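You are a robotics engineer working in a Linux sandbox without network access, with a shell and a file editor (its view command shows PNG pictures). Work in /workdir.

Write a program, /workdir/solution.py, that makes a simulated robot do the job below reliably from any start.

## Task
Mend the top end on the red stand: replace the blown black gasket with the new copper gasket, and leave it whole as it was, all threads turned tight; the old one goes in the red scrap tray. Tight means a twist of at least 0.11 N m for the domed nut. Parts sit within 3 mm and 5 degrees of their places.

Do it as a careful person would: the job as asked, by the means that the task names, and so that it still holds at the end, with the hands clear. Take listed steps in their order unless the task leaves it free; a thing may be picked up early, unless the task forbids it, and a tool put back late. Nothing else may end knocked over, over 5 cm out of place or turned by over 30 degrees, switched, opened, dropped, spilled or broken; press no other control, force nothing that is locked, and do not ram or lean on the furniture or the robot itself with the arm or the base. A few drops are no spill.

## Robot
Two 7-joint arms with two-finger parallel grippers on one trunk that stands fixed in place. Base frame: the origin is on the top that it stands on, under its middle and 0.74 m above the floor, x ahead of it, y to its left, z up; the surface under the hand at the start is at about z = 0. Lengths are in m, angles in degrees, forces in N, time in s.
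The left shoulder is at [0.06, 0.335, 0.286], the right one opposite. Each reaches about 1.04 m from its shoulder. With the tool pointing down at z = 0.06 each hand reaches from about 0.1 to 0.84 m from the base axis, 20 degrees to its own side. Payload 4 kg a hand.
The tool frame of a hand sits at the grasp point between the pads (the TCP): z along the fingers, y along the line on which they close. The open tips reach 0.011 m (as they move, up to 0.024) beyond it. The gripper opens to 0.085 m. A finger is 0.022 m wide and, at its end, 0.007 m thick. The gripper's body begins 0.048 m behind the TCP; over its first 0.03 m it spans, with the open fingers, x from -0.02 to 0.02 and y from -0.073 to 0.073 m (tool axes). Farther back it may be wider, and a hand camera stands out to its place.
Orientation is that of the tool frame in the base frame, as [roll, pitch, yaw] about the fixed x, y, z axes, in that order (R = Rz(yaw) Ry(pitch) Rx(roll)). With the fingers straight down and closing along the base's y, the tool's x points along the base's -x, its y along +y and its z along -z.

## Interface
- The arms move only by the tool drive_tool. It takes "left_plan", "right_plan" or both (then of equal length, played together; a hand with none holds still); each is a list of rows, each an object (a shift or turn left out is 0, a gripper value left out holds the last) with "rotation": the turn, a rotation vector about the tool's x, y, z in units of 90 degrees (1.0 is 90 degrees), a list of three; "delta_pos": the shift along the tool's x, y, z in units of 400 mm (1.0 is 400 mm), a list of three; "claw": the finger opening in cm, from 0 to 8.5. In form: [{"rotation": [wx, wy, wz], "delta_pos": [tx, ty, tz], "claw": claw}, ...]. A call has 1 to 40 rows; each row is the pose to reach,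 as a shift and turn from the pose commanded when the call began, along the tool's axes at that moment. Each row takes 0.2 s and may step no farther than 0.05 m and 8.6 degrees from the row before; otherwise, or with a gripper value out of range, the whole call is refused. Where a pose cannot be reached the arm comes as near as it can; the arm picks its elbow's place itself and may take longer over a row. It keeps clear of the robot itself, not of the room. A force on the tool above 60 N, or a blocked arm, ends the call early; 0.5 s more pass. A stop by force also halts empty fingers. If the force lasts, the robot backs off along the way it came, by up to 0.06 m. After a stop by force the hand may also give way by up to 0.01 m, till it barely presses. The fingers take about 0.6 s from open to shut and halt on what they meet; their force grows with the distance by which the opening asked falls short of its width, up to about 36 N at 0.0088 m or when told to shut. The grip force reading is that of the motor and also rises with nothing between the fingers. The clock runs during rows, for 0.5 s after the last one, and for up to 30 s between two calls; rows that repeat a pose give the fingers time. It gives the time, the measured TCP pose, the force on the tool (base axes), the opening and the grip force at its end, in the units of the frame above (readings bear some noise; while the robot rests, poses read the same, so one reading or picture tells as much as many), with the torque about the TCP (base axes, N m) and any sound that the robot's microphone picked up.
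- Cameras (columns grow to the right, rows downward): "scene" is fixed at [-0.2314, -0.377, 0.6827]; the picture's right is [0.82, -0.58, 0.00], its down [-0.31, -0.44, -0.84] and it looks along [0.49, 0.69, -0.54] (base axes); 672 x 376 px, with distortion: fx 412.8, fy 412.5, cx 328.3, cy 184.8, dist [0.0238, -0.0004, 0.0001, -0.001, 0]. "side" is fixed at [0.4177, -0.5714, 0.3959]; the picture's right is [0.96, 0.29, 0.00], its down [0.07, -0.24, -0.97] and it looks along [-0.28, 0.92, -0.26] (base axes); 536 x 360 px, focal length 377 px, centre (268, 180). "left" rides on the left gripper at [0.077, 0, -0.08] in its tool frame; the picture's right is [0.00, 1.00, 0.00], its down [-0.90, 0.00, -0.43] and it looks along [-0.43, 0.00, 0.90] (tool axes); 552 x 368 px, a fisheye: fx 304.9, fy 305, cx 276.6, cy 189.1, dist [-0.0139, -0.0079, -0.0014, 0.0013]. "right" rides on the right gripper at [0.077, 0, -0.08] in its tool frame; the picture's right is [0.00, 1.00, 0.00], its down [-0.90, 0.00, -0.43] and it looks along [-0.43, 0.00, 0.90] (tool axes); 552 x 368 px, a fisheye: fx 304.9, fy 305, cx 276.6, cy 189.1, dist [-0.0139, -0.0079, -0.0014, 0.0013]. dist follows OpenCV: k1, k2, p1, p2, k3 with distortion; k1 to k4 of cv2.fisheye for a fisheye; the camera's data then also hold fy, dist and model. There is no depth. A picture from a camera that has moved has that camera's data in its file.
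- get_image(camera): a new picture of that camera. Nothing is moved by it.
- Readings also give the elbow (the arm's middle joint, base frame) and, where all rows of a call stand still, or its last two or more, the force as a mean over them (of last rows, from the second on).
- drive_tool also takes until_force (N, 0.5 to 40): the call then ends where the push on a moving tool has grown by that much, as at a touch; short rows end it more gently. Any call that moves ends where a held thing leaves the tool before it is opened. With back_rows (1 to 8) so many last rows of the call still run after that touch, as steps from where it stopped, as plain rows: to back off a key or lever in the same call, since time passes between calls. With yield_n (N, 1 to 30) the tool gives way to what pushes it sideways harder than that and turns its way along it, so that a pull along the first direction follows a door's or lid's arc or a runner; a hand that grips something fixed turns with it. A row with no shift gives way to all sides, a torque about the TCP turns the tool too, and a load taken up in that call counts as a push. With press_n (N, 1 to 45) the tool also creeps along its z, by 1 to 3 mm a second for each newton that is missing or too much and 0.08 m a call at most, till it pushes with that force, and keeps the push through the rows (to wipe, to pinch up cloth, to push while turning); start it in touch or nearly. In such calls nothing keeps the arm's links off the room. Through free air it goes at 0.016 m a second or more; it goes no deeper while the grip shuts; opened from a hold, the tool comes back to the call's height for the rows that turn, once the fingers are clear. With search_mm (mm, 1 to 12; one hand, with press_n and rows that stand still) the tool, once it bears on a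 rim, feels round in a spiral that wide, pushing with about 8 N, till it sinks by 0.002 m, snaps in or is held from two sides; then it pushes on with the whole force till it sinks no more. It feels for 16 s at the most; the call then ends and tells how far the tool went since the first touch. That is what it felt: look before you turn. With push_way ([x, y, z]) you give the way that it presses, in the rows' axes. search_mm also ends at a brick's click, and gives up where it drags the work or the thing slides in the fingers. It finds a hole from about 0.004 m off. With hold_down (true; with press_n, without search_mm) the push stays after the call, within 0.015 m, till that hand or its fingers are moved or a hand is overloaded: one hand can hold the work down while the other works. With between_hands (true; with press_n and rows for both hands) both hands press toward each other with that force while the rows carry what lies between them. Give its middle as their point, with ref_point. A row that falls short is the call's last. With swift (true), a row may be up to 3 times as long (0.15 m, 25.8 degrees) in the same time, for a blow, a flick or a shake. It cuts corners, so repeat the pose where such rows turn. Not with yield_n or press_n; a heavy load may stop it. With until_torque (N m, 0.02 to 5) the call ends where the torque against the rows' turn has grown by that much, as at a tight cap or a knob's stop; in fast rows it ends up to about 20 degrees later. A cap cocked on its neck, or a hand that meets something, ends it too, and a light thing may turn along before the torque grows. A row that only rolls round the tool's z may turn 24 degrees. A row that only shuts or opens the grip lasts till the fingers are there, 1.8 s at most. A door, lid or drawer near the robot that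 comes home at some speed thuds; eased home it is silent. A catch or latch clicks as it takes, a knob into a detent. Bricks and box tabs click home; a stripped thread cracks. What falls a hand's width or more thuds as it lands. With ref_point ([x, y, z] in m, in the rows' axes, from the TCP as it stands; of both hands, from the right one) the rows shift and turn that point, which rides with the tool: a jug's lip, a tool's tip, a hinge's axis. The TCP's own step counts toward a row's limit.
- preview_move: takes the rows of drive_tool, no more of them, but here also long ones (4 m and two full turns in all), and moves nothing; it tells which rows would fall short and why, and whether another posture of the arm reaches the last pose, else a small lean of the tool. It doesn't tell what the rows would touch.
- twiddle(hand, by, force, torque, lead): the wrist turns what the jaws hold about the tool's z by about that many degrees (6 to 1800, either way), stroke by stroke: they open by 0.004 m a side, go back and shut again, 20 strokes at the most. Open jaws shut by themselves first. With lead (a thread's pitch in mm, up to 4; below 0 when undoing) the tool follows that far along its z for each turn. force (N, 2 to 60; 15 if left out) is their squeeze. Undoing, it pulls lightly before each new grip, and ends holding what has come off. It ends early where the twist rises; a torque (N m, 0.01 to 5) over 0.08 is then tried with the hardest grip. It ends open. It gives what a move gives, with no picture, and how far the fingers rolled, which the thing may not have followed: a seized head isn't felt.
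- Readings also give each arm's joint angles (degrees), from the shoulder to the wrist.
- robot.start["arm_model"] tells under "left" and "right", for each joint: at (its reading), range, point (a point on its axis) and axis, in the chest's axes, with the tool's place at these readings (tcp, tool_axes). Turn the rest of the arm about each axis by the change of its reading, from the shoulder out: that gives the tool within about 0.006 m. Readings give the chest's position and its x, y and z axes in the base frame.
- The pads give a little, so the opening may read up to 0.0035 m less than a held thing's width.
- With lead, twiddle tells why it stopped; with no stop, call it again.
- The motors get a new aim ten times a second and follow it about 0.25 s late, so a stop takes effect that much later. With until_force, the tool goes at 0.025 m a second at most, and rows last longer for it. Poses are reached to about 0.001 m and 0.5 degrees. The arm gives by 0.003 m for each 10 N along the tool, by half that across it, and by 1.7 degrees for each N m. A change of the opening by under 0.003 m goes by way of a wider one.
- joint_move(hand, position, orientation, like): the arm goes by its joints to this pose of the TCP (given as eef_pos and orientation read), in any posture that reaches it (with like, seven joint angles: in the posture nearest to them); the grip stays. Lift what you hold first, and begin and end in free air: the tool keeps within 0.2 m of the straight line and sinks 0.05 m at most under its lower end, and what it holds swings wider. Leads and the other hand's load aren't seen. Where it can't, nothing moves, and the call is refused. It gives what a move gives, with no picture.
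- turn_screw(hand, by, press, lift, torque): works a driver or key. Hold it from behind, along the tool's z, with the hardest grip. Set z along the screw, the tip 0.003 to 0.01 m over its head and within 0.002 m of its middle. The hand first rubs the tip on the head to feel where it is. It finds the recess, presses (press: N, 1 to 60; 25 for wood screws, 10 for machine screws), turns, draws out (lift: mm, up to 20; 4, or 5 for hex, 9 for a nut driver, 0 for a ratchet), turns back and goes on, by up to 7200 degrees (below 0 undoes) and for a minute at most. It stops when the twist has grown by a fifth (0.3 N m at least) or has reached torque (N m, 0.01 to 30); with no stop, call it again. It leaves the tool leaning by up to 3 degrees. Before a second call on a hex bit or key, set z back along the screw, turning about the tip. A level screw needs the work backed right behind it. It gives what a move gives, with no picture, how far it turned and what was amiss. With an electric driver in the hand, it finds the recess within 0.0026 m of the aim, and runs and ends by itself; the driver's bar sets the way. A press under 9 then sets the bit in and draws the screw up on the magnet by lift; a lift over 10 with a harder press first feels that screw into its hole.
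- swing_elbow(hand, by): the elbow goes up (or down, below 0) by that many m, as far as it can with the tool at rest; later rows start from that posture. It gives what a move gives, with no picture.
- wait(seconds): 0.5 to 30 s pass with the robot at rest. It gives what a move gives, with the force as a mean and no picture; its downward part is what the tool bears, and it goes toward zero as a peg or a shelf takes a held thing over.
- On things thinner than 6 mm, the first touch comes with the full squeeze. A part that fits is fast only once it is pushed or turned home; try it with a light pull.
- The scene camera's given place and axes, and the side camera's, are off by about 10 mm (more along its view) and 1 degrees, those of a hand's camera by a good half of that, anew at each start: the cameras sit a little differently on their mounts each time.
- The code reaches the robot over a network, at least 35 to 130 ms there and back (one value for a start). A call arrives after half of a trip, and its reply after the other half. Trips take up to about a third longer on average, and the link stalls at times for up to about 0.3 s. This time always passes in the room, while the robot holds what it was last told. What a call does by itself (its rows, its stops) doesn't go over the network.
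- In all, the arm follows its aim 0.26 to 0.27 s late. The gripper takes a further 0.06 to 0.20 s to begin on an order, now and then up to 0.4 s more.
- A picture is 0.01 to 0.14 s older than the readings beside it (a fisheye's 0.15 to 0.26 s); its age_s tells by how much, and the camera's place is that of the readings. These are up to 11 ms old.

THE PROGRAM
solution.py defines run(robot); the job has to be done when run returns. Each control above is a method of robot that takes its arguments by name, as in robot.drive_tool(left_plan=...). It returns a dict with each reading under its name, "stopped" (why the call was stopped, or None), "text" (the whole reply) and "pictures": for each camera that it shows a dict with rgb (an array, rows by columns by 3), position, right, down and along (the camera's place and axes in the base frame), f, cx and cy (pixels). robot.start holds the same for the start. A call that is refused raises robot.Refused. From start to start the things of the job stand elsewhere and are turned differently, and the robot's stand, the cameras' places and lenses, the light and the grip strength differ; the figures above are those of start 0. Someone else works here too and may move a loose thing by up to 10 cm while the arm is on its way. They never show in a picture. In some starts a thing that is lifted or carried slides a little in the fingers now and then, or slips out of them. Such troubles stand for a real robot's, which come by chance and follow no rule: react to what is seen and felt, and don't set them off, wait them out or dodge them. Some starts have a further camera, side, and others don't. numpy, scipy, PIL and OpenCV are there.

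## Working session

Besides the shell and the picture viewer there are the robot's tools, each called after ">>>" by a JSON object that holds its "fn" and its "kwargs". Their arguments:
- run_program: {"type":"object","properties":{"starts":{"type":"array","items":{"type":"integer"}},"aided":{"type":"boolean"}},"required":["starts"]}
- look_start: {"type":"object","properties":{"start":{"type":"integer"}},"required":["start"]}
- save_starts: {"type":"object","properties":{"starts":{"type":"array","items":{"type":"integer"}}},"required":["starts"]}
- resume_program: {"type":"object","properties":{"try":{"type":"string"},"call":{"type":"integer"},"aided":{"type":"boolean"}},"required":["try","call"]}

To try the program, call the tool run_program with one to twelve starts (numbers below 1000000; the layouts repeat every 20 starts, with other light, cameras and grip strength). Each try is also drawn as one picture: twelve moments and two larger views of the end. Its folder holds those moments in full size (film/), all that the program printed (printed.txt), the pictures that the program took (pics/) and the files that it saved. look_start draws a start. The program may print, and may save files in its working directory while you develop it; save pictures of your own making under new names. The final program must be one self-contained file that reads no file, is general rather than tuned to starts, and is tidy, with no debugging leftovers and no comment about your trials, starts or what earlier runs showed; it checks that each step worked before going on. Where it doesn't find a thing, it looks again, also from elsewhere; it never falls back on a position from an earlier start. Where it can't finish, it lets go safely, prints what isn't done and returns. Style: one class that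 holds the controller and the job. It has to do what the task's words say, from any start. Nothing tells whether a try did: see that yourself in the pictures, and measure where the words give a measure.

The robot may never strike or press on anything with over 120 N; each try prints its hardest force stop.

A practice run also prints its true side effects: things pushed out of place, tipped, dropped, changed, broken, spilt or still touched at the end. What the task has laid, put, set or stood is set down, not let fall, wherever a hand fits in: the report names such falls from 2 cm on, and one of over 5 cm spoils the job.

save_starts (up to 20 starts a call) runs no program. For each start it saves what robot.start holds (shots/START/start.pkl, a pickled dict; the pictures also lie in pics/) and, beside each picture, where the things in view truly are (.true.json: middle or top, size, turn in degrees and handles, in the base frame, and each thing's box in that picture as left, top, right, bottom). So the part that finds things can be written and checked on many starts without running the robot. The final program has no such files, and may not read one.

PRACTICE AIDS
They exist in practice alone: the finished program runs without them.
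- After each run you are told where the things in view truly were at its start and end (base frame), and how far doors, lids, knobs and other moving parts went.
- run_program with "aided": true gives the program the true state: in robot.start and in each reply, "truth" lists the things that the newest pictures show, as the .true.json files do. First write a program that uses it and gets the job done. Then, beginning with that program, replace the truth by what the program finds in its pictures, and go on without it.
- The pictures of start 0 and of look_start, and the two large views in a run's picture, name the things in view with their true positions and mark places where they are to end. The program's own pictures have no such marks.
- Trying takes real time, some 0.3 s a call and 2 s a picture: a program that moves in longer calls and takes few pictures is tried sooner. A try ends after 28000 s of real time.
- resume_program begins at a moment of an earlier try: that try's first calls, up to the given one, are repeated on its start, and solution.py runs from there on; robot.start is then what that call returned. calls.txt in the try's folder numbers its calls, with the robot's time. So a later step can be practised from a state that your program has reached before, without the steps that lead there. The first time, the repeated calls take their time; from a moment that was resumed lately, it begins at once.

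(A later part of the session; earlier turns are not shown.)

```bash
cd /workdir; sed -n 880,1298p dev/job.py
```

```text
        """Comes down gently to look at a nut from over the grasp. False if something is in the way."""
        hover = hand[0] + up(0.052)
        self.travel(level(hover, max(hover[2] + 0.01, 0.16)), *hand[1:], opening=0.03)
        return not self.feel(hover, 5)

    def suspects(self, last):
        """Yields places where a nut may be: its last place, if any, then where the engine's top or the bench has changed.

        The bench has also changed where the gaskets went and came from; those places come last."""
        yield from last
        gaskets = np.array([self.poses[name][0] for name in (OLD_GASKET['name'], 'rest')])
        for least in (0.13, 0.08):
            pairs = [(self.look_from([before['hand']]), before) for before in self.overviews]
            pairs = [pair for pair in pairs if pair[0]]
            for place in self.changes(pairs, NUT_SEAT, 0.18):
                if (np.abs((place - self.engine[0]) @ self.engine[1])[:2] < (0.036, 0.042)).all():
                    yield place
            yield from sorted(self.changes(pairs, 0, least), key=lambda place: apart(gaskets, place).min() < 0.08)[:12]

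    def find_nut(self, nut, failures):
        """The pose of the nut, with the hand left hovering over it; None if it is nowhere to be seen.

        `failures` holds the place and heading of each grasp that has failed so far."""
        others = [other['stud'] for other in self.nuts] + [other['place'] for other in self.nuts if other['name'] in self.taken]
        for place in self.suspects([] if failures else [nut['place']]):
            for _ in range(2):
                avoid = [heading for where, heading in failures if apart(where, place) < 0.012]
                if len(avoid) > 2 or any(apart(place, other) < 0.011 for other in others):
                    break
                self.untwist()
                hand = self.first_reachable(self.nut_grasps(place, avoid))
                pose = hand and self.hover_over_nut(hand) and self.see_nut(self.look(), place, 0.4, others)
                if not pose:
                    break
                if apart(pose[0], place) < 0.011:
                    return pose
                place = pose[0]
        return None

    def pinch_nut(self, hand):
        """Feels down to whatever the nut lies on and grips it there, any way up. False if that failed."""
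        self.move(level(hand[0], self.place[2]))
        self.settle()
        self.feel(hand[0] - up(0.01), 3)
        self.move(self.place + up(0.0015))
        self.grip(0.0)
        if 0.012 < self.opening() < 0.022 and not self.feel(self.place + up(0.01), 8):
            return True
        self.grip(0.03)
        return False

    def right_nut(self, nut, pose, failures):
        """Takes the nut below the hand to a free place. True if it stands upright there.

        One on its side is taken with the hand leaning toward its dome and set down leaning the other way;
        where there is no room for that, it is first laid where there is."""
        hand, need, lean = pinching(pose[0] + up(NUT_GRIP), self.heading, self.lean), NUT_ROOM, self.lean
        if tilt(pose) > 45:
            dome = bearing(pose[1][:, 2])
            room, fingers = self.nut_room(pose[0], dome, -20)
            lifting = room > -0.002 and fingers > 0.0055 and not failures and self.first_reachable(
                [pinching(pose[0] + level(0.003 * pose[1][:, 2], NUT_GRIP), dome, -20)])
            if lifting:
                self.hover_over_nut(lifting)
                hand, lean = lifting, 50
            else:
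                need = {**NUT_ROOM, 'next': [(dome - self.heading, -20)]}
        if not self.pinch_nut(hand):
            failures.append((pose[0], self.heading))
            return False
        failures.clear()
        return self.stand_nut(nut, need, lean)

    def recover_nut(self, nut, failures):
        """Finds a nut that is not as it was left, be it back on its stud, and stands it on a free place."""
        for _ in range(2 * ATTEMPTS):
            self.taken.pop(nut['name'], None)
            nut['centred'] = False
            on_stud = apart(nut['place'], nut['stud']) < 0.05 and not failures and self.take_from_stud(nut, THREAD_START)
            pose = not on_stud and self.find_nut(nut, failures)
            if not (on_stud or pose or self.take_from_stud(nut, THREAD_START)):
                raise RuntimeError(f'{nut["name"]} is nowhere to be seen')
            if self.right_nut(nut, pose, failures) if pose else self.stand_nut(nut):
                return
        raise RuntimeError(f'{nut["name"]} cannot be stood upright')

    def fetch_nut(self, nut):
        """Picks the nut up from the bench, on the tool's axis. False if that failed."""
        if not self.still_stands(nut):
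            self.recover_nut(nut, [])
            return False
        self.taken.pop(nut['name'], None)
        self.travel(level(nut['place'], 0.048), self.heading)
        if not self.feel(level(nut['place'], NUT_GRIP), 6):
            self.grip(0.0)
            if not nut['centred']:
                self.centre_nut()
            if self.holds(NUT_WIDTH):
                return True
        self.put_down()
        self.recover_nut(nut, [(nut['place'], self.heading)])
        return False

    def centre_nut(self):
        """Shuts the fingers on the standing nut from other sides, which slides it onto the tool's axis."""
        middle, place = self.heading, self.place[None]
        for heading in (middle + 60, middle - 60, middle):
            room = min(self.air_room(place, heading), self.ground_room(place, heading, NUT_ROOM) + 0.006)
            if heading == middle or room > 0 and self.reach([(self.place, heading, 0, None)]):
                self.drive(self.regrip(self.place, heading))

    def start_nut(self, nut):
        """Sets the held nut over the tip of its stud. False if it does not sink onto the thread."""
        sunk = THREAD_START + NUT_GRIP + 0.002
        self.measure_stroke(nut)
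        if not (self.holds(NUT_WIDTH) and self.move(self.place, nut['high'])
                and self.travel(level(nut['stud'], STUD_TOP + NUT_GRIP + 0.007), nut['high'])):
            return False
        self.feel(level(nut['stud'], sunk - 0.008), 3)
        if self.holds(NUT_WIDTH) and self.tool()[0][2] > sunk:
            self.drive([(*self.here(), None)] * 3, press_n=5, search_mm=3)
        return self.holds(NUT_WIDTH) and self.tool()[0][2] < sunk + 0.002 and apart(self.place, nut['stud']) < 0.004

    def run_down(self, nut):
        """Turns the started nut down until it resists. Gives the degrees turned, or 0 if the thread did not take."""
        stroke = nut['high'] - nut['low']
        way = [(level(nut['stud'], self.place[2]), nut['high'], 0, None)]
        for turned in np.arange(stroke, 3300, stroke):
            end = level(nut['stud'], max(THREAD_START - PITCH * turned / 360, NUT_SEAT) + NUT_GRIP)
            self.drive(way)
            if not self.drive(self.line(self.here(), (end - up(0.0006), nut['low'], 0)), until_torque=0.1):
                turned -= self.heading - nut['low']
                if turned > 1800 or self.tighten(nut) >= TORQUE_ENOUGH:
                    return turned
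            if not self.holds(NUT_WIDTH) or turned - stroke < 600 <= turned and self.comes_off(nut):
                return 0
            way = self.regrip(end, nut['high'])
        return 0

    def tighten(self, nut):
        """Turns the gripped nut on in small steps until the twist is reached or the jaws begin to give.

        Gives the highest twist that lasted for three steps."""
        place, twists, narrowest = level(nut['stud'], self.place[2]), [], self.opening()
        for _ in range(36):
            if self.heading - 4 < nut['low']:
                self.drive(self.regrip(place, self.heading + 60))
            self.drive([(place, self.heading - 4, 0, None)] * 2)
            twists.append(self.reading['right_moment'][2])
            narrowest = min(narrowest, self.opening())
            giving = narrowest < NUT_WIDTH + 0.0005 and self.opening() > narrowest + 0.001
            if len(twists) >= 3 and (np.mean(twists[-3:]) > TORQUE_AIM or giving):
                break
        nut['flats'] = self.heading + 12
        return float(np.convolve(twists, np.ones(3) / 3, 'valid').max()) if self.holds(NUT_WIDTH) else 0.0

    def put_on_nut(self, nut):
        for _ in range(2 * ATTEMPTS):
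            if not self.fetch_nut(nut):
                continue
            turned = self.start_nut(nut) and self.run_down(nut)
            if turned > 1800:
                self.drive(self.regrip(level(nut['stud'], NUT_SEAT + NUT_GRIP), self.heading))
                self.tighten(nut)
                self.release()
                return
            if self.holds(NUT_WIDTH) and apart(self.place, nut['stud']) < 0.004 and not self.comes_off(nut):
                self.unscrew(nut, self.tool()[0][2] - NUT_GRIP - 0.001)
            self.park_nut(nut)
        raise RuntimeError(f'{nut["name"]} does not go onto its stud')

    def put_on_nuts(self):
        for nut in self.nuts:
            self.put_on_nut(nut)

    def check_nuts(self):
        """Goes over all nuts crosswise once more, now that the head is drawn down, and measures their twist."""
        for nut in self.nuts:
            for _ in range(3):
                self.travel(level(nut['stud'], 0.225), nut['high'] - (nut['high'] - nut['flats']) % 60, opening=NUT_OPEN)
                self.feel(level(nut['stud'], NUT_SEAT + NUT_GRIP), 8)
                self.grip(0.0)
                twist = self.tighten(nut)
                self.release()
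                if twist >= TORQUE_ENOUGH:
                    print(f'{nut["name"]} is tight: {twist:.2f} N m')
                    break
            else:
                raise RuntimeError(f'{nut["name"]} bears only {twist:.2f} N m')

    # ---------------------------------------------------------------- head and gaskets

    @staticmethod
    def head_headings(pose):
        return bearing(pose[1][:, 1]) + np.array([0, 180])

    def grasps(self, model, pose):
        """Yields the hand's poses that can take the part, the best first."""
        if model is HEAD:
            for heading in self.head_headings(pose):
                yield pose[0] + pose[1] @ HEAD_GRIP, heading, 0
            return
        heading, tab = bearing(pose[1][:, 0]) + 90, pose[0] + pose[1] @ TAB_GRIP
        if tab[2] < 0.012:    # lying flat, it is caught between the corners of the pads
            corner = level(pose[0] + pose[1] @ (0, -0.058, 0), max(tab[2], 0.001) - 0.004)
            for lean in (15, 10, 20):
                yield corner - tool_axes(heading, lean) @ (-0.011, 0, tip_reach(TAB_WIDTH)), heading, lean
            return
        for lean in (15, 10, 5, 0):
            yield tab - PINCH * tool_axes(heading, lean)[:, 2], heading, lean

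    def approach(self, model):
        """Hovers over the part's grip and sees the part from there. Gives its pose and the grasp."""
        for _ in range(ATTEMPTS):
            self.untwist()
            pose = self.poses[model['name']]
            hand = self.first_reachable(self.grasps(model, pose))
            views = []
            if hand:
                hover = max(hand[0][2] + 0.085, 0.22 if apart(hand[0], self.engine[0]) < 0.1 else 0)
                self.travel(level(hand[0], hover), *hand[1:], opening=HEAD_OPEN if model is HEAD else TAB_OPEN)
                views.append(self.look())
            seen = self.find(model, *views)
            if hand and apart(self.place, hand[0]) < 0.001 and np.linalg.norm(seen[0] - pose[0]) < 0.012:
                hand = self.first_reachable(self.grasps(model, seen))
                if hand and abs(hand[1] - self.heading) < 7:
                    return seen, hand
        raise RuntimeError(f'the {model["name"]} is out of reach')

    def take(self, model, pose, hand):
        """Grips the part below the hovering hand and lifts it clear. False if it is not in the fingers then."""
        width, force = (HEAD_WIDTH, 15) if model is HEAD else (TAB_WIDTH, 6)
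        self.move(level(hand[0], self.place[2]), *hand[1:])
        self.settle()
        if self.feel(hand[0], force / 2 + 1) and self.place[2] > hand[0][2] + 0.007:
            self.move(self.place + up(0.05))
            return False
        if model is OLD_GASKET and self.seated(pose, GASKET_SEAT):
            close = self.best_fit(self.look(), model, [self.gasket_seat], 'xyZ')
            if close and apart(close[0], self.engine[0]) < 0.002:
                self.gasket_seat = pose = close
        self.grip(0.0)
        self.note_held(model, pose)
        if self.holds(width):
            self.feel(self.place + up(0.012), 10 + force)
        if self.holds(width) and apart(pose[0], self.engine[0]) < 0.03:
            if model is HEAD and self.seated(self.poses[OLD_GASKET['name']], GASKET_SEAT):
                self.leave_gasket()
            clear = self.place + up(STUD_TOP + 0.014 - self.held_pose()[0][2] + 0.07 * np.sin(np.radians(tilt(pose))))
            for _ in range(ATTEMPTS):
                if not self.feel(clear, force) or not self.holds(width):
                    break
        if self.holds(width) and self.see_held() and (apart(pose[0], self.engine[0]) > 0.03
                                                      or self.held_pose()[0][2] > STUD_TOP + 0.004):
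            return True
        self.put_down()
        return False

    def leave_gasket(self):
        """Raises the held head most of the way up the studs. If the old gasket comes along, starts over."""
        low, heading = self.place, self.heading
        rim = self.gasket_seat[0] + GASKET_RIM @ self.gasket_seat[1].T
        for _ in range(ATTEMPTS):
            self.feel(low + up(0.06), 15)
            view = self.look()
            shown = self.project(view, rim[self.visible(view, rim)])
            if not self.holds(HEAD_WIDTH) or not len(shown) or np.median(self.sample(view, shown[None])) < DARK:
                return
            self.feel(low - up(0.014), 8)
            self.feel(low - up(0.008), 25)
            self.drive([(self.place + (x, y, 0), heading + angle, 0, None) for x, y, angle in (
                (0.002, 0, 0), (-0.002, 0, 0), (0, 0.002, 0), (0, -0.002, 0), (0, 0, 3), (0, 0, -3), (0, 0, 0)) for _ in range(3)])

    def seated(self, pose, height):
        return (np.linalg.norm(pose[0] - self.engine[0] - up(height)) < 0.003
                and Rotation.from_matrix(pose[1] @ self.engine[1].T).magnitude() < np.radians(4))

    def lower_onto_studs(self, seat, width, force):
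        """Threads the held part over the studs and lets go of it on its seat. False if it did not get there."""
        hand = self.first_reachable([self.hand_for((level(seat[0], STUD_TOP + 0.012), seat[1]))])
        if not hand or not self.travel(*hand):
            return False
        for attempt in range(2 * ATTEMPTS):
            if not self.holds(width) or not self.see_held():
                return False
            place, heading, lean = self.hand_for(seat)
            height = self.held_pose()[0][2] - seat[0][2]
            if height < 0.003:
                self.release()
                return True
            self.move(place + up(height + (0.002 if attempt else -0.003)), heading, lean)
            if not attempt:
                self.settle()
            self.feel(place - up(0.004), force + attempt / 2)
            if self.holds(width) and attempt % 2 and self.held_pose()[0][2] > STUD_TOP - 0.006:
                self.drive([(*self.here(), None)] * 3, press_n=5, search_mm=4)
                self.feel(level(self.place, place[2] - 0.004), force)
        return False

    def park_head(self):
        if not (self.holds(HEAD_WIDTH) and self.set_down(HEAD['name'], self.engine[0], HEAD_ROOM, [self.heading], self.lean, 8)):
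            self.put_down()

    def take_off_head(self):
        for _ in range(ATTEMPTS):
            pose, hand = self.approach(HEAD)
            if pose[0][2] < 0.01:
                self.taken[HEAD['name']] = pose[0], HEAD_ROOM['radius']
                return
            if self.take(HEAD, pose, hand):
                self.park_head()
        raise RuntimeError('the head does not come off')

    def put_on_head(self):
        for _ in range(ATTEMPTS):
            pose, hand = self.approach(HEAD)
            if self.seated(pose, HEAD_SEAT):
                self.taken.pop(HEAD['name'], None)
                return
            if self.take(HEAD, pose, hand) and not self.lower_onto_studs(raised(self.engine, HEAD_SEAT), HEAD_WIDTH, 8):
                self.move(level(self.place, max(self.place[2], STUD_TOP + 0.014 + HEAD_GRIP[2])), step=0.01)
                self.park_head()
        raise RuntimeError('the head does not go onto its seat')

    def lay_in_tray(self):
        """Lays the held gasket flat in the tray, whichever way round the arm can. False if it is not let go there."""
        for _ in range(ATTEMPTS):
            tray = self.find(TRAY)
            if not self.holds(TAB_WIDTH) or not self.see_held():
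                return False
            ways = sorted((tray[1], tray[1] @ turn('z', 180)), key=lambda axes: -axes[:, 1] @ self.engine[1][:, 1])
            goals = [self.hand_for((level(tray[0], TRAY_FLOOR) + axes @ (0, 0.019, 0), axes)) for axes in ways]
            hand = self.first_reachable((place, heading, min(lean, most)) for most in (30, 8) for place, heading, lean in goals)
            if not hand:
                raise RuntimeError('the scrap tray is out of reach')
            if not self.travel(hand[0] + up(0.04), *hand[1:]):
                return False
            still = self.best_fit(self.look(), TRAY, [tray], 'xyZ')
            if still and apart(still[0], tray[0]) < 0.008:
                self.feel(hand[0] - up(0.003), 3)
                if not self.see_held():
                    return False
                if self.in_tray(self.held_pose()):
                    self.release()
                    return True
        return False

    def in_tray(self, pose):
        tray = self.poses[TRAY['name']]
        outline = (pose[0] + OLD_GASKET['points'] @ pose[1].T - tray[0]) @ tray[1]
        return bool((np.abs(outline) < [0.061, 0.084, 0.02]).all())

    def scrap_old_gasket(self):
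        for _ in range(ATTEMPTS):
            pose, hand = self.approach(OLD_GASKET)
            if not self.take(OLD_GASKET, pose, hand):
                continue
            if not self.lay_in_tray():
                self.put_down()
            self.move(level(self.place, max(self.place[2], 0.2)))
            view = self.look()
            self.find(TRAY, view)
            if self.in_tray(self.find(OLD_GASKET, view)):
                return
        raise RuntimeError('the old gasket does not get into the tray')

    def put_on_new_gasket(self):
        for _ in range(ATTEMPTS):
            pose, hand = self.approach(NEW_GASKET)
            if self.seated(pose, GASKET_SEAT):
                return
            if self.take(NEW_GASKET, pose, hand) and not self.lower_onto_studs(self.gasket_seat, TAB_WIDTH, 3):
                self.put_down()
        raise RuntimeError('the new gasket does not go onto its seat')

    def inspect(self):
        """A last look from above, with the hand clear: the head on its seat, the old gasket in the tray."""
        self.move(level(self.place, 0.3))
        for view in self.look_around(self.engine[0]):
            pose = self.best_fit(view, ENGINE, [self.engine], 'xyzZ')
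            if pose and self.seated(pose, 0):
                self.find(TRAY, view)
                if not self.in_tray(self.find(OLD_GASKET, view)):
                    self.scrap_old_gasket()
                return
        raise RuntimeError('the top end does not look whole')

    # ---------------------------------------------------------------- the job

    def repair(self):
        steps = [('find the parts', self.survey),
                 ('take off the nuts', self.take_off_nuts),
                 ('lift off the head', self.take_off_head),
                 ('put the old gasket in the scrap tray', self.scrap_old_gasket),
                 ('lay the new gasket', self.put_on_new_gasket),
                 ('put the head back', self.put_on_head),
                 ('screw on the nuts', self.put_on_nuts),
                 ('check that the nuts are tight', self.check_nuts),
                 ('inspect the work', self.inspect)]
        for done, (_, step) in enumerate(steps):
            try:
                step()
            except (RuntimeError, self.robot.Refused) as trouble:
                print(f'Stopped: {trouble}. Not done: {", ".join(name for name, _ in steps[done:])}.')
                self.give_up()
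                return
        print('The top end is mended.')

    def give_up(self):
        try:
            self.adopt_measured_pose()
            self.put_down()
            self.move(level(self.place, max(self.place[2], 0.3)))
        except (RuntimeError, self.robot.Refused) as trouble:
            print(f'The hand could not be drawn clear: {trouble}.')


def run(robot):
    TopEndRepair(robot).repair()
```

```bash
cd /workdir/dev; cat sh.sh lg.sh ns.sh mk.sh; cat tail.py; grep -n "recover_nut\|still_stands\|stand_nut\|left the tool\|choose_spot" ../runs/022_start126/log.txt | cut -c1-220 | tail -40
```

```text
#!/bin/bash
# sh.sh run start first-call last-call [width]
awk -v a=$3 -v b=$4 '/^#/{n=substr($1,2)+0} n>=a && n<=b' /workdir/runs/$1_start$2/log.txt | sed -E 's/ +J\[[^]]*\]//; s/stopped in row ([0-9]+) \(right hand\): the (.{22}).*/r\1 \2/; s/until_//; s/[{}'"'"']//g' | cut -c1-${5:-180}
#!/bin/bash
# lg.sh run start from-pattern count width
sed -n "/$3/,\$p" /workdir/runs/$1_start$2/log.txt | head -${4:-40} | sed -E 's/ +J\[[^]]*\]//; s/stopped in row ([0-9]+) \(right hand\): the (.{22}).*/r\1 \2/; s/until_//; s/[{}'"'"']//g' | cut -c1-${5:-190}
#!/bin/bash
# ns.sh run start : short story of the nut handling
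grep -v preview /workdir/runs/$1_start$2/log.txt | sed -E 's/ +J\[[^]]*\]//; s/stopped in row ([0-9]+) \(right hand\): the (.{14}).*/r\1 \2/' | awk '/^DROP/{f=1} /^FAIL/{print; f=0} f' | grep -E '^(  = (see_nut|pinch|set_down|choose|take_from|hover.*False)|DROP|FAIL|TRUTH|   PIC.*suspects)|left the|grip<(pinch|fetch)' | sed -E "s/F\[.*\] o/o/; s/^ +=? ?//; s/PIC [0-9]+ suspects.*/OVER/; s/\.0+([],) ])/\1/g; s/see_nut\((\[[^]]*\]).*\) ->/see \1/; s/choose_spot.*->/spot/; s/set_down.*->/set/; s/^#[0-9]+ [0-9.]+ //; s/ g[0-9.]+ *$//" | uniq | cut -c1-100
#!/bin/bash
cd /workdir/dev
{ cat job.py; echo; echo "TRACE = 'leave_gasket take_from_stud comes_off measure_engine measure_stroke unscrew park_nut find_nut fetch_nut start_nut run_down tighten approach take see_held spot see_nut still_stands recover_nut pinch_nut hover_over_nut lower_onto_studs set_down in_tray lay_in_tray put_down choose_spot $*'.split()"; cat tail.py; } > ../solution.py
python -c "import ast;ast.parse(open('/workdir/solution.py').read())"


# ---- development logging (not part of the final program)
import pickle, sys, traceback, time
LOG = open('log.txt', 'w', buffering=1)
def fmt(x, d=1):
    if isinstance(x, dict): return x.get('name', 'dict')
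    if isinstance(x, tuple) and len(x) == 2 and getattr(x[1], 'shape', None) == (3, 3):
        return f'{fmt(x[0])}/{np.round(Rotation.from_matrix(x[1]).as_euler("xyz", degrees=True), 1).tolist()}'.replace(' ', '')
    if isinstance(x, np.ndarray) and x.shape == (3,): return str(np.round(x * 1000, d).tolist()).replace(' ', '')
    if isinstance(x, (tuple, list)) and len(x) < 5: return '(' + ' '.join(fmt(y) for y in x) + ')'
    if isinstance(x, (float, np.floating)): return f'{x:.3f}'
    if isinstance(x, (bool, np.bool_, int, str, type(None))): return str(x)
    return '.'
def chain():
    f, names = sys._getframe(2), []
    while f:
        if f.f_code.co_name in vars(TopEndRepair) and f.f_code.co_name not in ('repair', 'drive', 'move'): names.append(f.f_code.co_name)
        f = f.f_back
    return names
class Spy:
    def __init__(s, robot): s.r, s.start, s.Refused, s.n, s.last, s.k = robot, robot.start, robot.Refused, 0, robot.start, 0
    def __getattr__(s, name):
        def call(**kw):
            r = getattr(s.r, name)(**kw); s.k += 1
            if name == 'preview_move':
                if r.get('right hand would fall short'): print('      preview', len(kw['right_plan']), str(r['right hand would fall short'])[:110], file=LOG)
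            elif name == 'get_image':
                p = dict(r['pictures'][kw['camera']]); p.update({k: v for k, v in s.last.items() if k.startswith('right_') or k == 't'})
                p['truth'], p['tag'] = r.get('truth'), '.'.join(chain()[::-1][:-1][-2:]); pickle.dump(p, open(f'v{s.n:03d}.pkl', 'wb'))
                print(f'   PIC {s.n} {p["tag"]}', file=LOG); s.n += 1
            else:
                s.last = r; o = {k: v for k, v in kw.items() if k not in ('right_plan', 'position', 'orientation', 'like')}
                sound = {k: v for k, v in r.items() if 'sound' in k or 'heard' in k}
                print(f'#{s.k} {r["t"]:.1f} {"<".join(chain()[:2])} n{len(kw.get("right_plan", []))} {fmt(np.array(r["right_eef_pos"]))} h{wrap(r["right_orientation"][2]):.1f} F{r["right_contact_force"]} M{r["right_moment"]} o{r["right_opening"]*1000:.1f} g{r["right_grasp_force"]} {o or ""} {"STOP " + r["stopped"][:110] if r["stopped"] else ""} {sound or ""} J{r["right_joint angles"]}'.replace(', ', ','), file=LOG)
            return r
        return call
def traced(name):
    inner = getattr(TopEndRepair, name)
    def outer(self, *a, **k):
        try: out = inner(self, *a, **k)
        except Exception as e:
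            print(f'  = {name} RAISED {e!r}', file=LOG); raise
        extra = ''
        if name == 'see_held' and self.held: extra = fmt(self.held_pose()) + ' rel ' + fmt(self.held[1:])
        if name == 'measure_engine' and self.engine: extra = fmt(self.engine) + str(self.mount.round(4)); pickle.dump((self.mount, self.engine, self.poses, self.bench, self.taken), open('state.pkl', 'wb'))
        if name in ('measure_stroke', 'park_nut', 'fetch_nut', 'still_stands'): extra = ' '.join(f'{k}={fmt(v)}' for k, v in a[0].items() if k != 'name')
        print(f'  = {name}({" ".join(fmt(x) for x in a if not (isinstance(x, dict) and "image" in x))}) -> {fmt(out)} {extra}', file=LOG)
        return out
    setattr(TopEndRepair, name, outer)
for _name in TRACE:
    if hasattr(TopEndRepair, _name): traced(_name)
def run(robot):
    try: TopEndRepair(Spy(robot)).repair()
    except Exception:
        print(traceback.format_exc()[-900:]); print(traceback.format_exc(), file=LOG)
18:  = choose_spot([185.7,154.6,0.0] dict .) -> ([317.7,160.6,59.5] 89.953 0) 
42:  = choose_spot([281.6,38.5,0.0] dict . 0) -> ([392.7,-52.4,27.5] 180.000 0) 
49:#57 150.1 travel<still_stands n6 [391.6,-53.2,80.4] h179.9 F[-0.1,0.5,-0.5] M[-0.01,0.01,0.02] o30.0 g0.0    J[0.0,57.1,-69.8,105.9,60.8,64.5,86.8]
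52:   PIC 6 stand_nut.still_stands
54:  = still_stands(nut 1) -> True stud=[209.6,125.6,0.0] low=-78.183 high=221.817 place=[391.9,-52.5,0.0] centred=True heading=180.000
55:  = stand_nut(nut 1) -> True 
80:  = choose_spot([89.8,270.7,0.0] dict . 0) -> ([56.7,187.6,27.5] 255.000 0) 
87:#91 267.3 travel<still_stands n6 [58.5,187.9,80.3] h-104.6 F[1.1,-0.2,-0.4] M[0.03,0.0,-0.01] o30.2 g0.0    J[56.6,63.8,-69.5,87.5,61.4,73.1,120.5]
90:   PIC 7 stand_nut.still_stands
92:  = still_stands(nut 2) -> True stud=[161.7,183.6,0.0] low=-71.198 high=228.802 place=[57.6,188.0,0.0] centred=True heading=255.000
93:  = stand_nut(nut 2) -> True 
117:  = choose_spot([281.8,270.5,0.0] dict . 0) -> ([236.7,295.6,27.5] 15.000 0) 
124:#124 390.8 travel<still_stands n6 [238.1,296.3,79.9] h14.6 F[0.6,-0.1,-0.6] M[-0.01,0.0,0.01] o29.9 g0.1    J[62.1,62.6,-33.0,52.3,30.4,72.1,-74.4]
127:   PIC 8 stand_nut.still_stands
129:  = still_stands(nut 3) -> True stud=[209.7,183.6,0.0] low=-76.249 high=223.751 place=[237.6,296.2,0.0] centred=True heading=15.000
130:  = stand_nut(nut 3) -> True 
153:  = choose_spot([89.6,38.7,0.0] dict . 0) -> ([53.7,133.6,27.5] 90.000 0) 
158:#154 504.1 travel<still_stands n6 [54.0,131.9,79.8] h90.2 F[-0.1,0.5,0.4] M[0.0,0.0,0.0] o30.0 g0.1    J[65.2,44.1,-40.5,100.4,36.8,49.4,-32.5]
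159:   PIC 9 stand_nut.still_stands
161:  = still_stands(nut 4) -> True stud=[161.6,125.6,0.0] low=-72.575 high=227.425 place=[53.5,131.9,0.0] centred=True heading=90.000
162:  = stand_nut(nut 4) -> True 
182:  = choose_spot([185.7,154.6,0.0] dict (90.020) 0) -> ([317.7,160.6,59.5] 90.020 0) 
242:#229 599.8 travel<lower_onto_studs n26 [313.9,-35.0,177.4] h83.2 F[-0.9,-0.2,0.9] M[-0.02,-0.05,0.02] o0.1 g30.9  STOP stopped in row 8 (right hand): the held thing left the tool; the commanded pose is now the measur
313:#299 678.7 travel<still_stands n23 [390.1,-50.6,80.0] h-180.0 F[-1.1,-0.5,-0.9] M[-0.02,-0.02,0.0] o29.6 g0.1    J[7.1,46.5,-52.2,105.8,46.4,51.9,98.3]
315:   PIC 35 fetch_nut.still_stands
317:  = still_stands(nut 1) -> True stud=[209.6,125.6,0.0] low=-78.183 high=221.817 place=[391.9,-52.5,0.0] centred=True heading=180.000
358:#344 801.2 travel<still_stands n29 [56.1,185.4,82.3] h-104.7 F[-0.7,0.8,0.3] M[-0.02,-0.01,0.01] o30.3 g0.0    J[59.5,57.0,-58.6,88.3,51.7,64.9,125.9]
361:   PIC 36 fetch_nut.still_stands
363:  = still_stands(nut 2) -> True stud=[161.7,183.6,0.0] low=-71.198 high=228.802 place=[57.6,188.0,0.0] centred=True heading=255.000
410:#396 933.0 travel<still_stands n30 [237.5,296.0,79.6] h15.1 F[-0.4,1.1,0.2] M[0.0,0.03,-0.01] o29.7 g0.0    J[73.5,58.7,-1.2,52.8,1.0,68.7,-59.4]
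411:   PIC 37 fetch_nut.still_stands
413:  = still_stands(nut 3) -> False stud=[209.7,183.6,0.0] low=-76.249 high=223.751 place=[237.6,296.2,0.0] centred=True heading=15.000
419:   PIC 38 recover_nut.find_nut
539:   PIC 50 recover_nut.find_nut
545:#553 1025.8 take_from_stud<recover_nut n2 [210.9,183.2,224.3] h-76.5 F[-0.6,-0.1,-0.7] M[-0.03,-0.03,0.0] o22.7 g0.1    J[107.5,48.2,71.3,76.3,-45.2,85.4,-116.7]
550:  = recover_nut RAISED RuntimeError('nut 3 is nowhere to be seen')
```

```bash
cd /workdir/dev; ./sh.sh 022 126 396 560 150 | uniq -c | cut -c1-170 | head -90
```

```text
      1 #396 933.0 travel<still_stands n30 [237.5,296.0,79.6] h15.1 F[-0.4,1.1,0.2] M[0.0,0.03,-0.01] o29.7 g0.0
      1    PIC 37 fetch_nut.still_stands
      1   = see_nut([237.6,296.2,0.0] 0.330) -> None 
      1   = still_stands(nut 3) -> False stud=[209.7,183.6,0.0] low=-76.249 high=223.751 place=[237.6,296.2,0.0] centred=True heading=15.000
      1 #400 937.4 travel<hover_over_nut n16 [237.1,295.9,160.8] h-44.9 F[0.7,0.4,-0.3] M[0.01,0.05,-0.02] o29.7 g0.0
      1 #401 938.2 settle<travel n1 [237.3,297.1,159.8] h-44.9 F[0.4,0.2,0.1] M[-0.01,-0.01,-0.01] o29.7 g0.0
      1 #402 939.0 settle<travel n1 [237.3,296.1,158.8] h-44.9 F[-0.4,1.6,-0.4] M[-0.03,0.01,0.0] o29.7 g0.1
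      1 #403 943.9 feel<hover_over_nut n22 [237.5,296.8,78.5] h-44.9 F[0.1,0.1,0.1] M[-0.02,-0.02,-0.01] o29.7 g0.0 force: 5
      1   = hover_over_nut(([237.6,296.2,27.5] -45.000 0)) -> True 
      1    PIC 38 recover_nut.find_nut
      1   = see_nut([237.6,296.2,0.0] 0.400 .) -> None 
      1       preview 18 row 5, 6, 7, 8 (row 5: joint 4, 6 at its end (1 is at the shoulder); short by 0.036 m and 0.0 degrees; another
      1       preview 30 row 5, 6, 7, 8, 9 (row 5: joint 4, 6 at its end (1 is at the shoulder); short by 0.036 m and 0.0 degrees; anot
      1 #409 952.8 travel<look_from n39 [189.3,153.4,298.5] h179.8 F[-0.6,0.2,0.7] M[-0.03,-0.02,-0.02] o85.0 g0.2
      1    PIC 39 suspects.look_from
      1 #413 956.3 travel<look_from n14 [179.2,143.1,298.7] h89.7 F[-0.1,0.1,0.5] M[0.03,0.01,-0.02] o85.0 g0.1
      1    PIC 40 suspects.look_from
      1 #417 959.8 travel<look_from n14 [168.8,153.5,298.2] h-0.1 F[0.1,-0.1,-0.6] M[0.02,0.0,0.0] o85.0 g0.1
      1    PIC 41 suspects.look_from
      1 #421 962.9 travel<look_from n12 [259.0,152.1,338.4] h0.0 F[-0.4,1.2,0.7] M[0.01,0.01,0.0] o85.0 g0.2
      1    PIC 42 suspects.look_from
      1 #425 966.9 travel<look_from n16 [180.1,162.7,298.6] h-90.1 F[-0.2,0.5,0.5] M[0.0,0.01,-0.04] o85.0 g0.1
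      1    PIC 43 suspects.look_from
      1       preview 18 row 11, 12, 13, 14, 15, 16, 17, 18 (row 11: the arm would meet the other arm; short by 0.035 m and 58.0 degree
      1       preview 30 row 24, 25 (row 24: joint 4, 7 at its end (1 is at the shoulder); short by 0.018 m and 4.0 degrees; another po
      1       preview 18 row 12 (row 12: joint 4 at its end (1 is at the shoulder); short by 0.017 m and 0.0 degrees; another posture o
      1       preview 30 row 24, 25 (row 24: joint 4 at its end (1 is at the shoulder); short by 0.018 m and 1.0 degrees; another postu
      1       preview 18 row 12 (row 12: joint 4 at its end (1 is at the shoulder); short by 0.017 m and 2.0 degrees; another posture o
      1       preview 30 row 24, 25 (row 24: joint 4 at its end (1 is at the shoulder); short by 0.018 m and 0.0 degrees; another postu
      1       preview 18 row 12 (row 12: joint 4 at its end (1 is at the shoulder); short by 0.017 m and 3.0 degrees; another posture o
      1       preview 30 row 24, 25 (row 24: joint 4 at its end (1 is at the shoulder); short by 0.018 m and 0.0 degrees; another postu
      1       preview 18 row 12 (row 12: joint 4 at its end (1 is at the shoulder); short by 0.02 m and 6.0 degrees; another posture of
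      1       preview 30 row 24 (row 24: joint 4 at its end (1 is at the shoulder); short by 0.019 m and 0.0 degrees; another posture o
      1       preview 18 row 12 (row 12: joint 4 at its end (1 is at the shoulder); short by 0.02 m and 7.0 degrees; another posture of
      1       preview 30 row 24 (row 24: joint 4 at its end (1 is at the shoulder); short by 0.019 m and 0.0 degrees; another posture o
      1       preview 18 row 12 (row 12: joint 4 at its end (1 is at the shoulder); short by 0.02 m and 9.0 degrees; another posture of
      1       preview 30 row 24 (row 24: joint 4 at its end (1 is at the shoulder); short by 0.019 m and 0.0 degrees; another posture o
      1       preview 18 row 12, 13 (row 12: joint 4 at its end (1 is at the shoulder); short by 0.018 m and 9.0 degrees; another postu
      1       preview 30 row 24 (row 24: joint 4 at its end (1 is at the shoulder); short by 0.019 m and 0.0 degrees; another posture o
      1       preview 18 row 12, 13 (row 12: joint 4 at its end (1 is at the shoulder); short by 0.018 m and 10.0 degrees; another post
      1       preview 30 row 24 (row 24: joint 4 at its end (1 is at the shoulder); short by 0.017 m and 0.0 degrees; another posture o
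      1       preview 18 row 12 (row 12: joint 4 at its end (1 is at the shoulder); short by 0.017 m and 1.0 degrees; another posture o
      1       preview 30 row 24, 25 (row 24: joint 4 at its end (1 is at the shoulder); short by 0.018 m and 0.0 degrees; another postu
      1       preview 18 row 12, 13 (row 12: joint 4 at its end (1 is at the shoulder); short by 0.019 m and 12.0 degrees; another post
      1       preview 30 row 24 (row 24: joint 4 at its end (1 is at the shoulder); short by 0.017 m and 0.0 degrees; another posture o
      1       preview 18 row 12 (row 12: joint 4 at its end (1 is at the shoulder); short by 0.016 m and 14.0 degrees; another posture 
      1       preview 30 row 24 (row 24: joint 4 at its end (1 is at the shoulder); short by 0.018 m and 0.0 degrees; another posture o
      1       preview 24 row 12 (row 12: joint 4 at its end (1 is at the shoulder); short by 0.012 m and 2.0 degrees; another posture o
      1       preview 36 row 24 (row 24: joint 4 at its end (1 is at the shoulder); short by 0.012 m and 0.0 degrees; another posture o
      1       preview 24 row 12 (row 12: joint 4 at its end (1 is at the shoulder); short by 0.013 m and 3.0 degrees; another posture o
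      1       preview 36 row 24 (row 24: joint 4 at its end (1 is at the shoulder); short by 0.013 m and 0.0 degrees; another posture o
      1       preview 24 row 12 (row 12: joint 4 at its end (1 is at the shoulder); short by 0.017 m and 5.0 degrees; another posture o
      1       preview 36 row 24 (row 24: joint 4 at its end (1 is at the shoulder); short by 0.016 m and 0.0 degrees; another posture o
      1       preview 24 row 12, 13, 14 (row 12: joint 4 at its end (1 is at the shoulder); short by 0.017 m and 6.0 degrees; another p
      1       preview 36 row 24, 25 (row 24: joint 4 at its end (1 is at the shoulder); short by 0.018 m and 0.0 degrees; another postu
      1       preview 24 row 12, 13, 14, 15, 16, 17, 18, 19, 20, 21 (row 12: joint 4 at its end (1 is at the shoulder); short by 0.022 
      1       preview 36 row 24, 25, 26, 27, 28, 29, 30, 31, 32, 33, 34 (row 24: joint 4 at its end (1 is at the shoulder); short by 0.
      1       preview 18 row 12 (row 12: joint 4 at its end (1 is at the shoulder); short by 0.016 m and 13.0 degrees; another posture 
      1       preview 30 row 24 (row 24: joint 4 at its end (1 is at the shoulder); short by 0.018 m and 0.0 degrees; another posture o
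      1       preview 18 row 12 (row 12: joint 4 at its end (1 is at the shoulder); short by 0.017 m and 16.0 degrees; another posture 
      1       preview 30 row 24 (row 24: joint 4 at its end (1 is at the shoulder); short by 0.018 m and 0.0 degrees; another posture o
      1       preview 18 row 12, 13 (row 12: joint 4 at its end (1 is at the shoulder); short by 0.019 m and 12.0 degrees; another post
      1       preview 30 row 24 (row 24: joint 4 at its end (1 is at the shoulder); short by 0.017 m and 0.0 degrees; another posture o
      1       preview 18 row 12 (row 12: joint 4 at its end (1 is at the shoulder); short by 0.016 m and 15.0 degrees; another posture 
      1       preview 30 row 24 (row 24: joint 4 at its end (1 is at the shoulder); short by 0.018 m and 0.0 degrees; another posture o
      1       preview 24 row 12, 13, 14, 15, 16, 17, 18, 19, 20, 21, 22, 23, 24 (row 12: joint 4 at its end (1 is at the shoulder); sho
      1       preview 36 row 24, 25, 26, 27, 28, 29, 30, 31, 32, 33, 34, 35, 36 (row 24: joint 4 at its end (1 is at the shoulder); sho
      1 #473 982.7 travel<look_from n40 [249.2,80.0,417.6] h177.5 F[-0.5,-0.5,-0.1] M[-0.03,-0.03,0.01] o85.0 g0.1
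      1 #474 983.7 travel<look_from n2 [249.2,79.0,417.5] h-180.0 F[-0.2,0.0,0.7] M[0.0,0.01,0.01] o85.0 g0.1
      1    PIC 44 suspects.look_from
      1 #478 986.4 travel<look_from n10 [190.2,152.3,299.1] h-180.0 F[-0.2,-0.4,0.3] M[0.03,0.02,0.0] o85.0 g0.0
      1    PIC 45 suspects.look_from
      1 #482 989.9 travel<look_from n14 [179.0,142.9,298.1] h89.9 F[-0.3,0.2,0.4] M[0.0,0.01,-0.04] o85.0 g0.1
      1    PIC 46 suspects.look_from
      1 #486 993.5 travel<look_from n14 [168.6,152.9,297.9] h-0.3 F[0.4,0.0,0.5] M[-0.02,-0.03,0.01] o85.0 g0.0
      1    PIC 47 suspects.look_from
      1 #490 996.6 travel<look_from n12 [258.9,152.0,338.4] h-0.2 F[-0.3,0.0,0.2] M[-0.02,0.03,0.03] o85.0 g0.0
      1    PIC 48 suspects.look_from
      1 #494 1000.5 travel<look_from n16 [180.2,163.8,298.0] h-89.9 F[-0.7,0.4,-0.5] M[0.01,0.0,-0.02] o85.0 g0.1
      1    PIC 49 suspects.look_from
      1       preview 18 row 11, 12, 13, 14, 15, 16, 17, 18 (row 11: the arm would meet the other arm; short by 0.034 m and 56.0 degree
      1       preview 30 row 24, 25 (row 24: joint 4, 7 at its end (1 is at the shoulder); short by 0.016 m and 4.0 degrees; another po
      1       preview 18 row 12 (row 12: joint 4 at its end (1 is at the shoulder); short by 0.018 m and 0.0 degrees; another posture o
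      1       preview 30 row 24, 25 (row 24: joint 4 at its end (1 is at the shoulder); short by 0.018 m and 1.0 degrees; another postu
      1       preview 18 row 12 (row 12: joint 4 at its end (1 is at the shoulder); short by 0.018 m and 1.0 degrees; another posture o
      1       preview 30 row 24, 25 (row 24: joint 4 at its end (1 is at the shoulder); short by 0.018 m and 0.0 degrees; another postu
      1       preview 18 row 12 (row 12: joint 4 at its end (1 is at the shoulder); short by 0.018 m and 3.0 degrees; another posture o
      1       preview 30 row 24, 25 (row 24: joint 4 at its end (1 is at the shoulder); short by 0.018 m and 0.0 degrees; another postu
      1       preview 18 row 12 (row 12: joint 4 at its end (1 is at the shoulder); short by 0.018 m and 4.0 degrees; another posture o
      1       preview 30 row 24, 25 (row 24: joint 4 at its end (1 is at the shoulder); short by 0.018 m and 0.0 degrees; another postu
```

View /workdir/runs/022_start126/film.png

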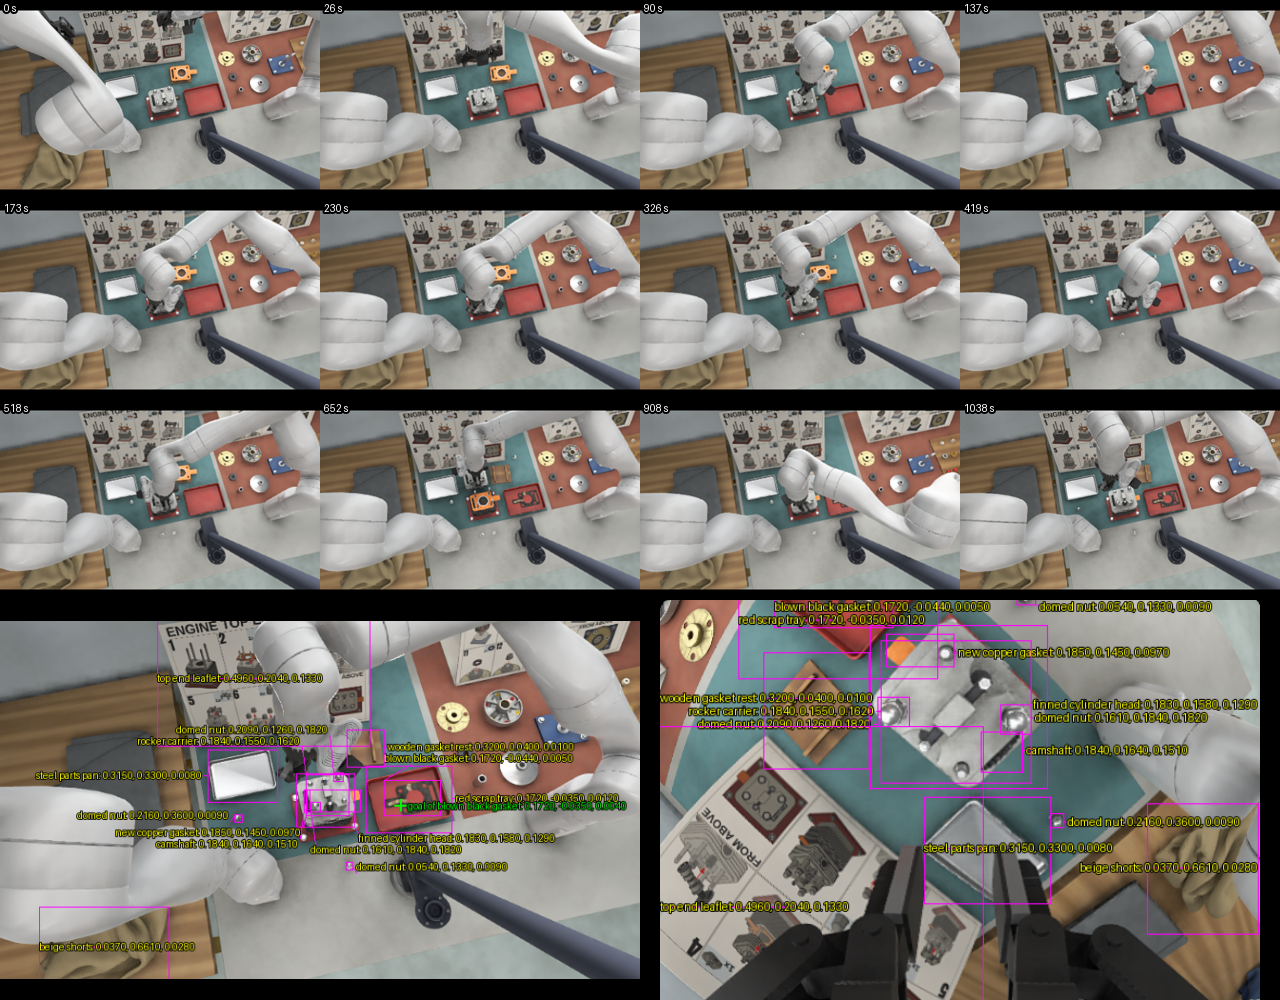

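```bash
cd /workdir/runs; for s in 120 121 122 123 124 125 127 128 129 130 131; do echo "== $s: calls $(grep -c '^#' 022_start$s/log.txt)"; grep -E "left the tool|recover_nut|still_stands.*False|still_stands.*centred=False|fetch_nut.*-> False|start_nut.*False|run_down.*-> 0|take\(.*False|lower_onto.*False|put_down|lay_in_tray.*False|see_held.*False|RAISED" 022_start$s/log.txt | grep -v PIC | sed -E 's/ +J\[[^]]*\]//; s/F\[.*\] o/o/; s/stopped in row ([0-9]+) \(right hand\): the (.{22}).*/r\1 \2/; s/stud=.*place/place/' | cut -c1-150; done
```

```text
== 120: calls 354
== 121: calls 360
  = still_stands(nut 3) -> True place=[334.7,242.8,0.0] centred=False heading=150.000
  = still_stands(nut 3) -> True place=[334.5,242.9,0.0] centred=False heading=150.000
== 122: calls 348
== 123: calls 354
== 124: calls 357
== 125: calls 383
== 127: calls 335
== 128: calls 460
  = still_stands(nut 2) -> True place=[75.4,185.3,0.0] centred=False heading=240.000
== 129: calls 374
== 130: calls 422
#280 674.4 travel<lower_onto_studs n23 [417.5,105.7,243.5] h90.9 o0.0 g26.7  STOP r10 held thing left the to
  = lower_onto_studs([285.1,104.2,97.0]/[0.0,0.0,0.1] 0.065 8) -> False 
#283 678.8 put_down<park_head n5 [417.1,105.4,308.8] h90.9 o25.8 g0.1
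  = put_down() -> None 
#382 855.1 travel<measure_stroke n40 [210.3,195.2,239.2] h164.2 o0.0 g29.4  STOP r22 held thing left the to
  = start_nut(nut 2) -> False 
#399 878.8 travel<set_down n39 [193.6,218.1,241.0] h107.8 o0.2 g32.1  STOP r24 held thing left the to
  = still_stands(nut 2) -> True place=[188.7,216.6,0.0] centred=False heading=75.000
  = recover_nut(nut 2 ()) -> None 
  = still_stands(nut 2) -> True place=[189.4,217.3,0.0] centred=False heading=75.000
== 131: calls 329
```

```bash
cd /workdir/runs; for s in 120 121 122 123 124 125 126 127 128 129 130 131; do echo "== $s: $(grep 'measure_engine' 022_start$s/log.txt | grep = | sed -E 's/.*True //; s/\/.*//' | head -1) $(grep 'choose_spot' 022_start$s/log.txt | sed -E 's/.*-> \(\[([-0-9.]+),([-0-9.]+),.*/\1 \2/' | awk '{printf "(%d,%d r%d l%d) ", $1, $2, sqrt(($1-60)^2+($2+330)^2), sqrt(($1-60)^2+($2-330)^2)}')"; done; cat /workdir/dev/t4.py; cat /workdir/dev/t25.py
```

```text
== 120: [185.9,205.1,0.0] (317,205 r594 l286) (281,115 r497 l308) (200,343 r687 l141) (377,274 r682 l322) (65,127 r457 l202) (317,205 r594 l286) 
== 121: [286.3,105.4,0.0] (154,105 r445 l243) (397,27 r491 l453) (190,222 r567 l168) (331,243 r634 l284) (172,-11 r337 l359) (154,105 r445 l243) 
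== 122: [184.7,206.1,0.0] (-19,143 r479 l203) (280,-21 r378 l415) (202,338 r683 l142) (301,278 r654 l247) (76,146 r476 l184) (-19,143 r479 l203) 
== 123: [285.5,103.9,0.0] (153,103 r443 l244) (381,-103 r393 l539) (189,220 r565 l169) (402,175 r610 l375) (168,-13 r334 l359) (153,103 r443 l244) 
== 124: [185.7,105.5,0.0] (317,105 r506 l341) (389,-47 r434 l501) (56,189 r519 l140) (221,228 r581 l190) (53,132 r462 l197) (317,105 r506 l341) 
== 125:   = measure_engine() -> False  (317,210 r598 l284) (278,-47 r357 l436) (200,342 r687 l141) (383,270 r682 l329) (68,126 r456 l203) (317,210 r598 l284) 
== 126: [185.7,154.6,0.0] (317,160 r554 l308) (392,-52 r433 l506) (56,187 r517 l142) (236,295 r650 l180) (53,133 r463 l196) (317,160 r554 l308) 
== 127: [283.6,205.6,0.0] (151,205 r543 l154) (415,181 r623 l385) (202,334 r679 l142) (400,268 r688 l346) (166,88 r431 l263) (91,133 r464 l198) 
== 128: [184.5,253.9,0.0] (316,262 r646 l265) (376,22 r474 l441) (76,187 r518 l143) (28,184 r515 l148) (55,133 r463 l196) (316,262 r646 l265) 
== 129: [284.9,105.3,0.0] (152,105 r445 l243) (383,-65 r418 l511) (188,222 r567 l167) (401,177 r611 l374) (167,-11 r336 l358) (152,105 r445 l243) 
== 130: [285.1,104.2,0.0] (417,104 r562 l422) (387,-6 r459 l469) (189,221 r566 l168) (336,248 r640 l287) (168,-12 r335 l359) (417,104 r562 l422) (190,224 r569 l168) (190,224 r569 l168) 
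== 131: [284.9,155.1,0.0] (416,155 r602 l397) (380,56 r502 l421) (188,269 r612 l142) (332,299 r685 l274) (167,38 r383 l311) (416,155 r602 l397) 
from t2 import *
def setup2(run,s):
    P=load(f'{run}_start{s}'); c=ctl(P[0]); c.mount,c.engine,c.poses,c.bench,c.taken=pickle.load(open(f'/workdir/runs/{run}_start{s}/state.pkl','rb')); c.gasket_seat=raised(c.engine,GASKET_SEAT); return c,P
def sw(c,v,pts):
    ok=c.visible(v,pts); return np.median(c.sample(v,c.project(v,pts[ok])[None])[0],axis=0).round(2).tolist() if ok.any() else None
if __name__=='__main__':
  ims=[]
  for s in (31,47,48,57,60,61,64,39):
    c,P=setup2('014',s); out=[]
    for p in P:
        v=view(c,p); T=truth(v,OLD_GASKET)
        if p['tag'].startswith('scrap') and T and len(out)<5 and p['right_grasp_force']<5:
            if s==31: T=c.gasket_seat
            out.append((round(T[0][2],2),sw(c,v,T[0]+OLD_GASKET['swatch']@T[1].T)[1]))
    p=[p for p in P if p['tag']=='take.see_held'][0]; v=view(c,p)
    strip=c.engine[0]+np.array([(x,0.0492,0.096) for x in np.arange(-0.02,0.021,0.005)])@c.engine[1].T
    fin=c.engine[0]+np.array([(x,0.055,0.094) for x in np.arange(-0.02,0.021,0.005)])@c.engine[1].T
    print(s,str(out).replace('np.float64',''),'strip',sw(c,v,strip),sw(c,v,fin))
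    ims.append(crop(fixed(p,c.mount),strip[4],50,4,0.7))
  c,P=setup2('014',61)
  for p in P:
    if p['tag'].endswith(('park_nut','fetch_nut')) and apart(np.array(p['right_eef_pos']),np.array([0.1746,0.0449,0]))<0.01: ims.append(crop(fixed(p,c.mount),np.array([0.1746,0.0449,0.01]),50,4,1))
  montage(ims,4,'a')
  c,P=setup2('014',47); v=view(c,P[17]); near=c.poses['scrap tray']
  for g in [near,*c.search(v,TRAY,near[0],0.03)]:
    f=c.fit([v],TRAY,g); print(g[0].round(3),f[0].round(4),round(c.agreement(v,TRAY,f),2),c.outline(v,TRAY,f)[0].mean().round(2))
from t4 import *
ims=[];lab=[]
for s,n in ((100,(0.391,0.297)),(103,(0.369,0.011)),(106,(0.381,0.141)),(107,(0.406,0.128)),(108,(0.203,0.163)),(116,(0.302,0.116))):
    c,P=setup2('021',s); V=[view(c,p) for p in P if p['tag'].startswith(('survey','measure_engine'))]; c.map_bench(V); c.nuts=[]
    grid=np.linspace(-0.33,0.33,330)
    L=[c.from_above(v,c.engine[0],grid,bulk=(c.engine,ENGINE_BULK)) for v in V]
    m=np.ma.median(np.ma.array([i for i,_ in L],mask=[np.dstack([~k]*3) for _,k in L]),axis=0).filled(0)
    im=np.ascontiguousarray((m*120).clip(0,255).astype(np.uint8))
    for kind,col in (('air',(255,0,255)),('ground',(0,255,0))):
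        k=cv2.resize((c.bench[kind]>0).astype(np.uint8),(330,330),interpolation=cv2.INTER_NEAREST)
        cv2.drawContours(im,cv2.findContours(k,cv2.RETR_LIST,cv2.CHAIN_APPROX_NONE)[0],-1,col,1)
    ims.append(im[::-1]); lab.append(s); print(s,[(int(h),l) for _,h,l in c.nut_grasps(np.array([*n,0]),[])][:8])
montage(ims,3,'a',lab)
```

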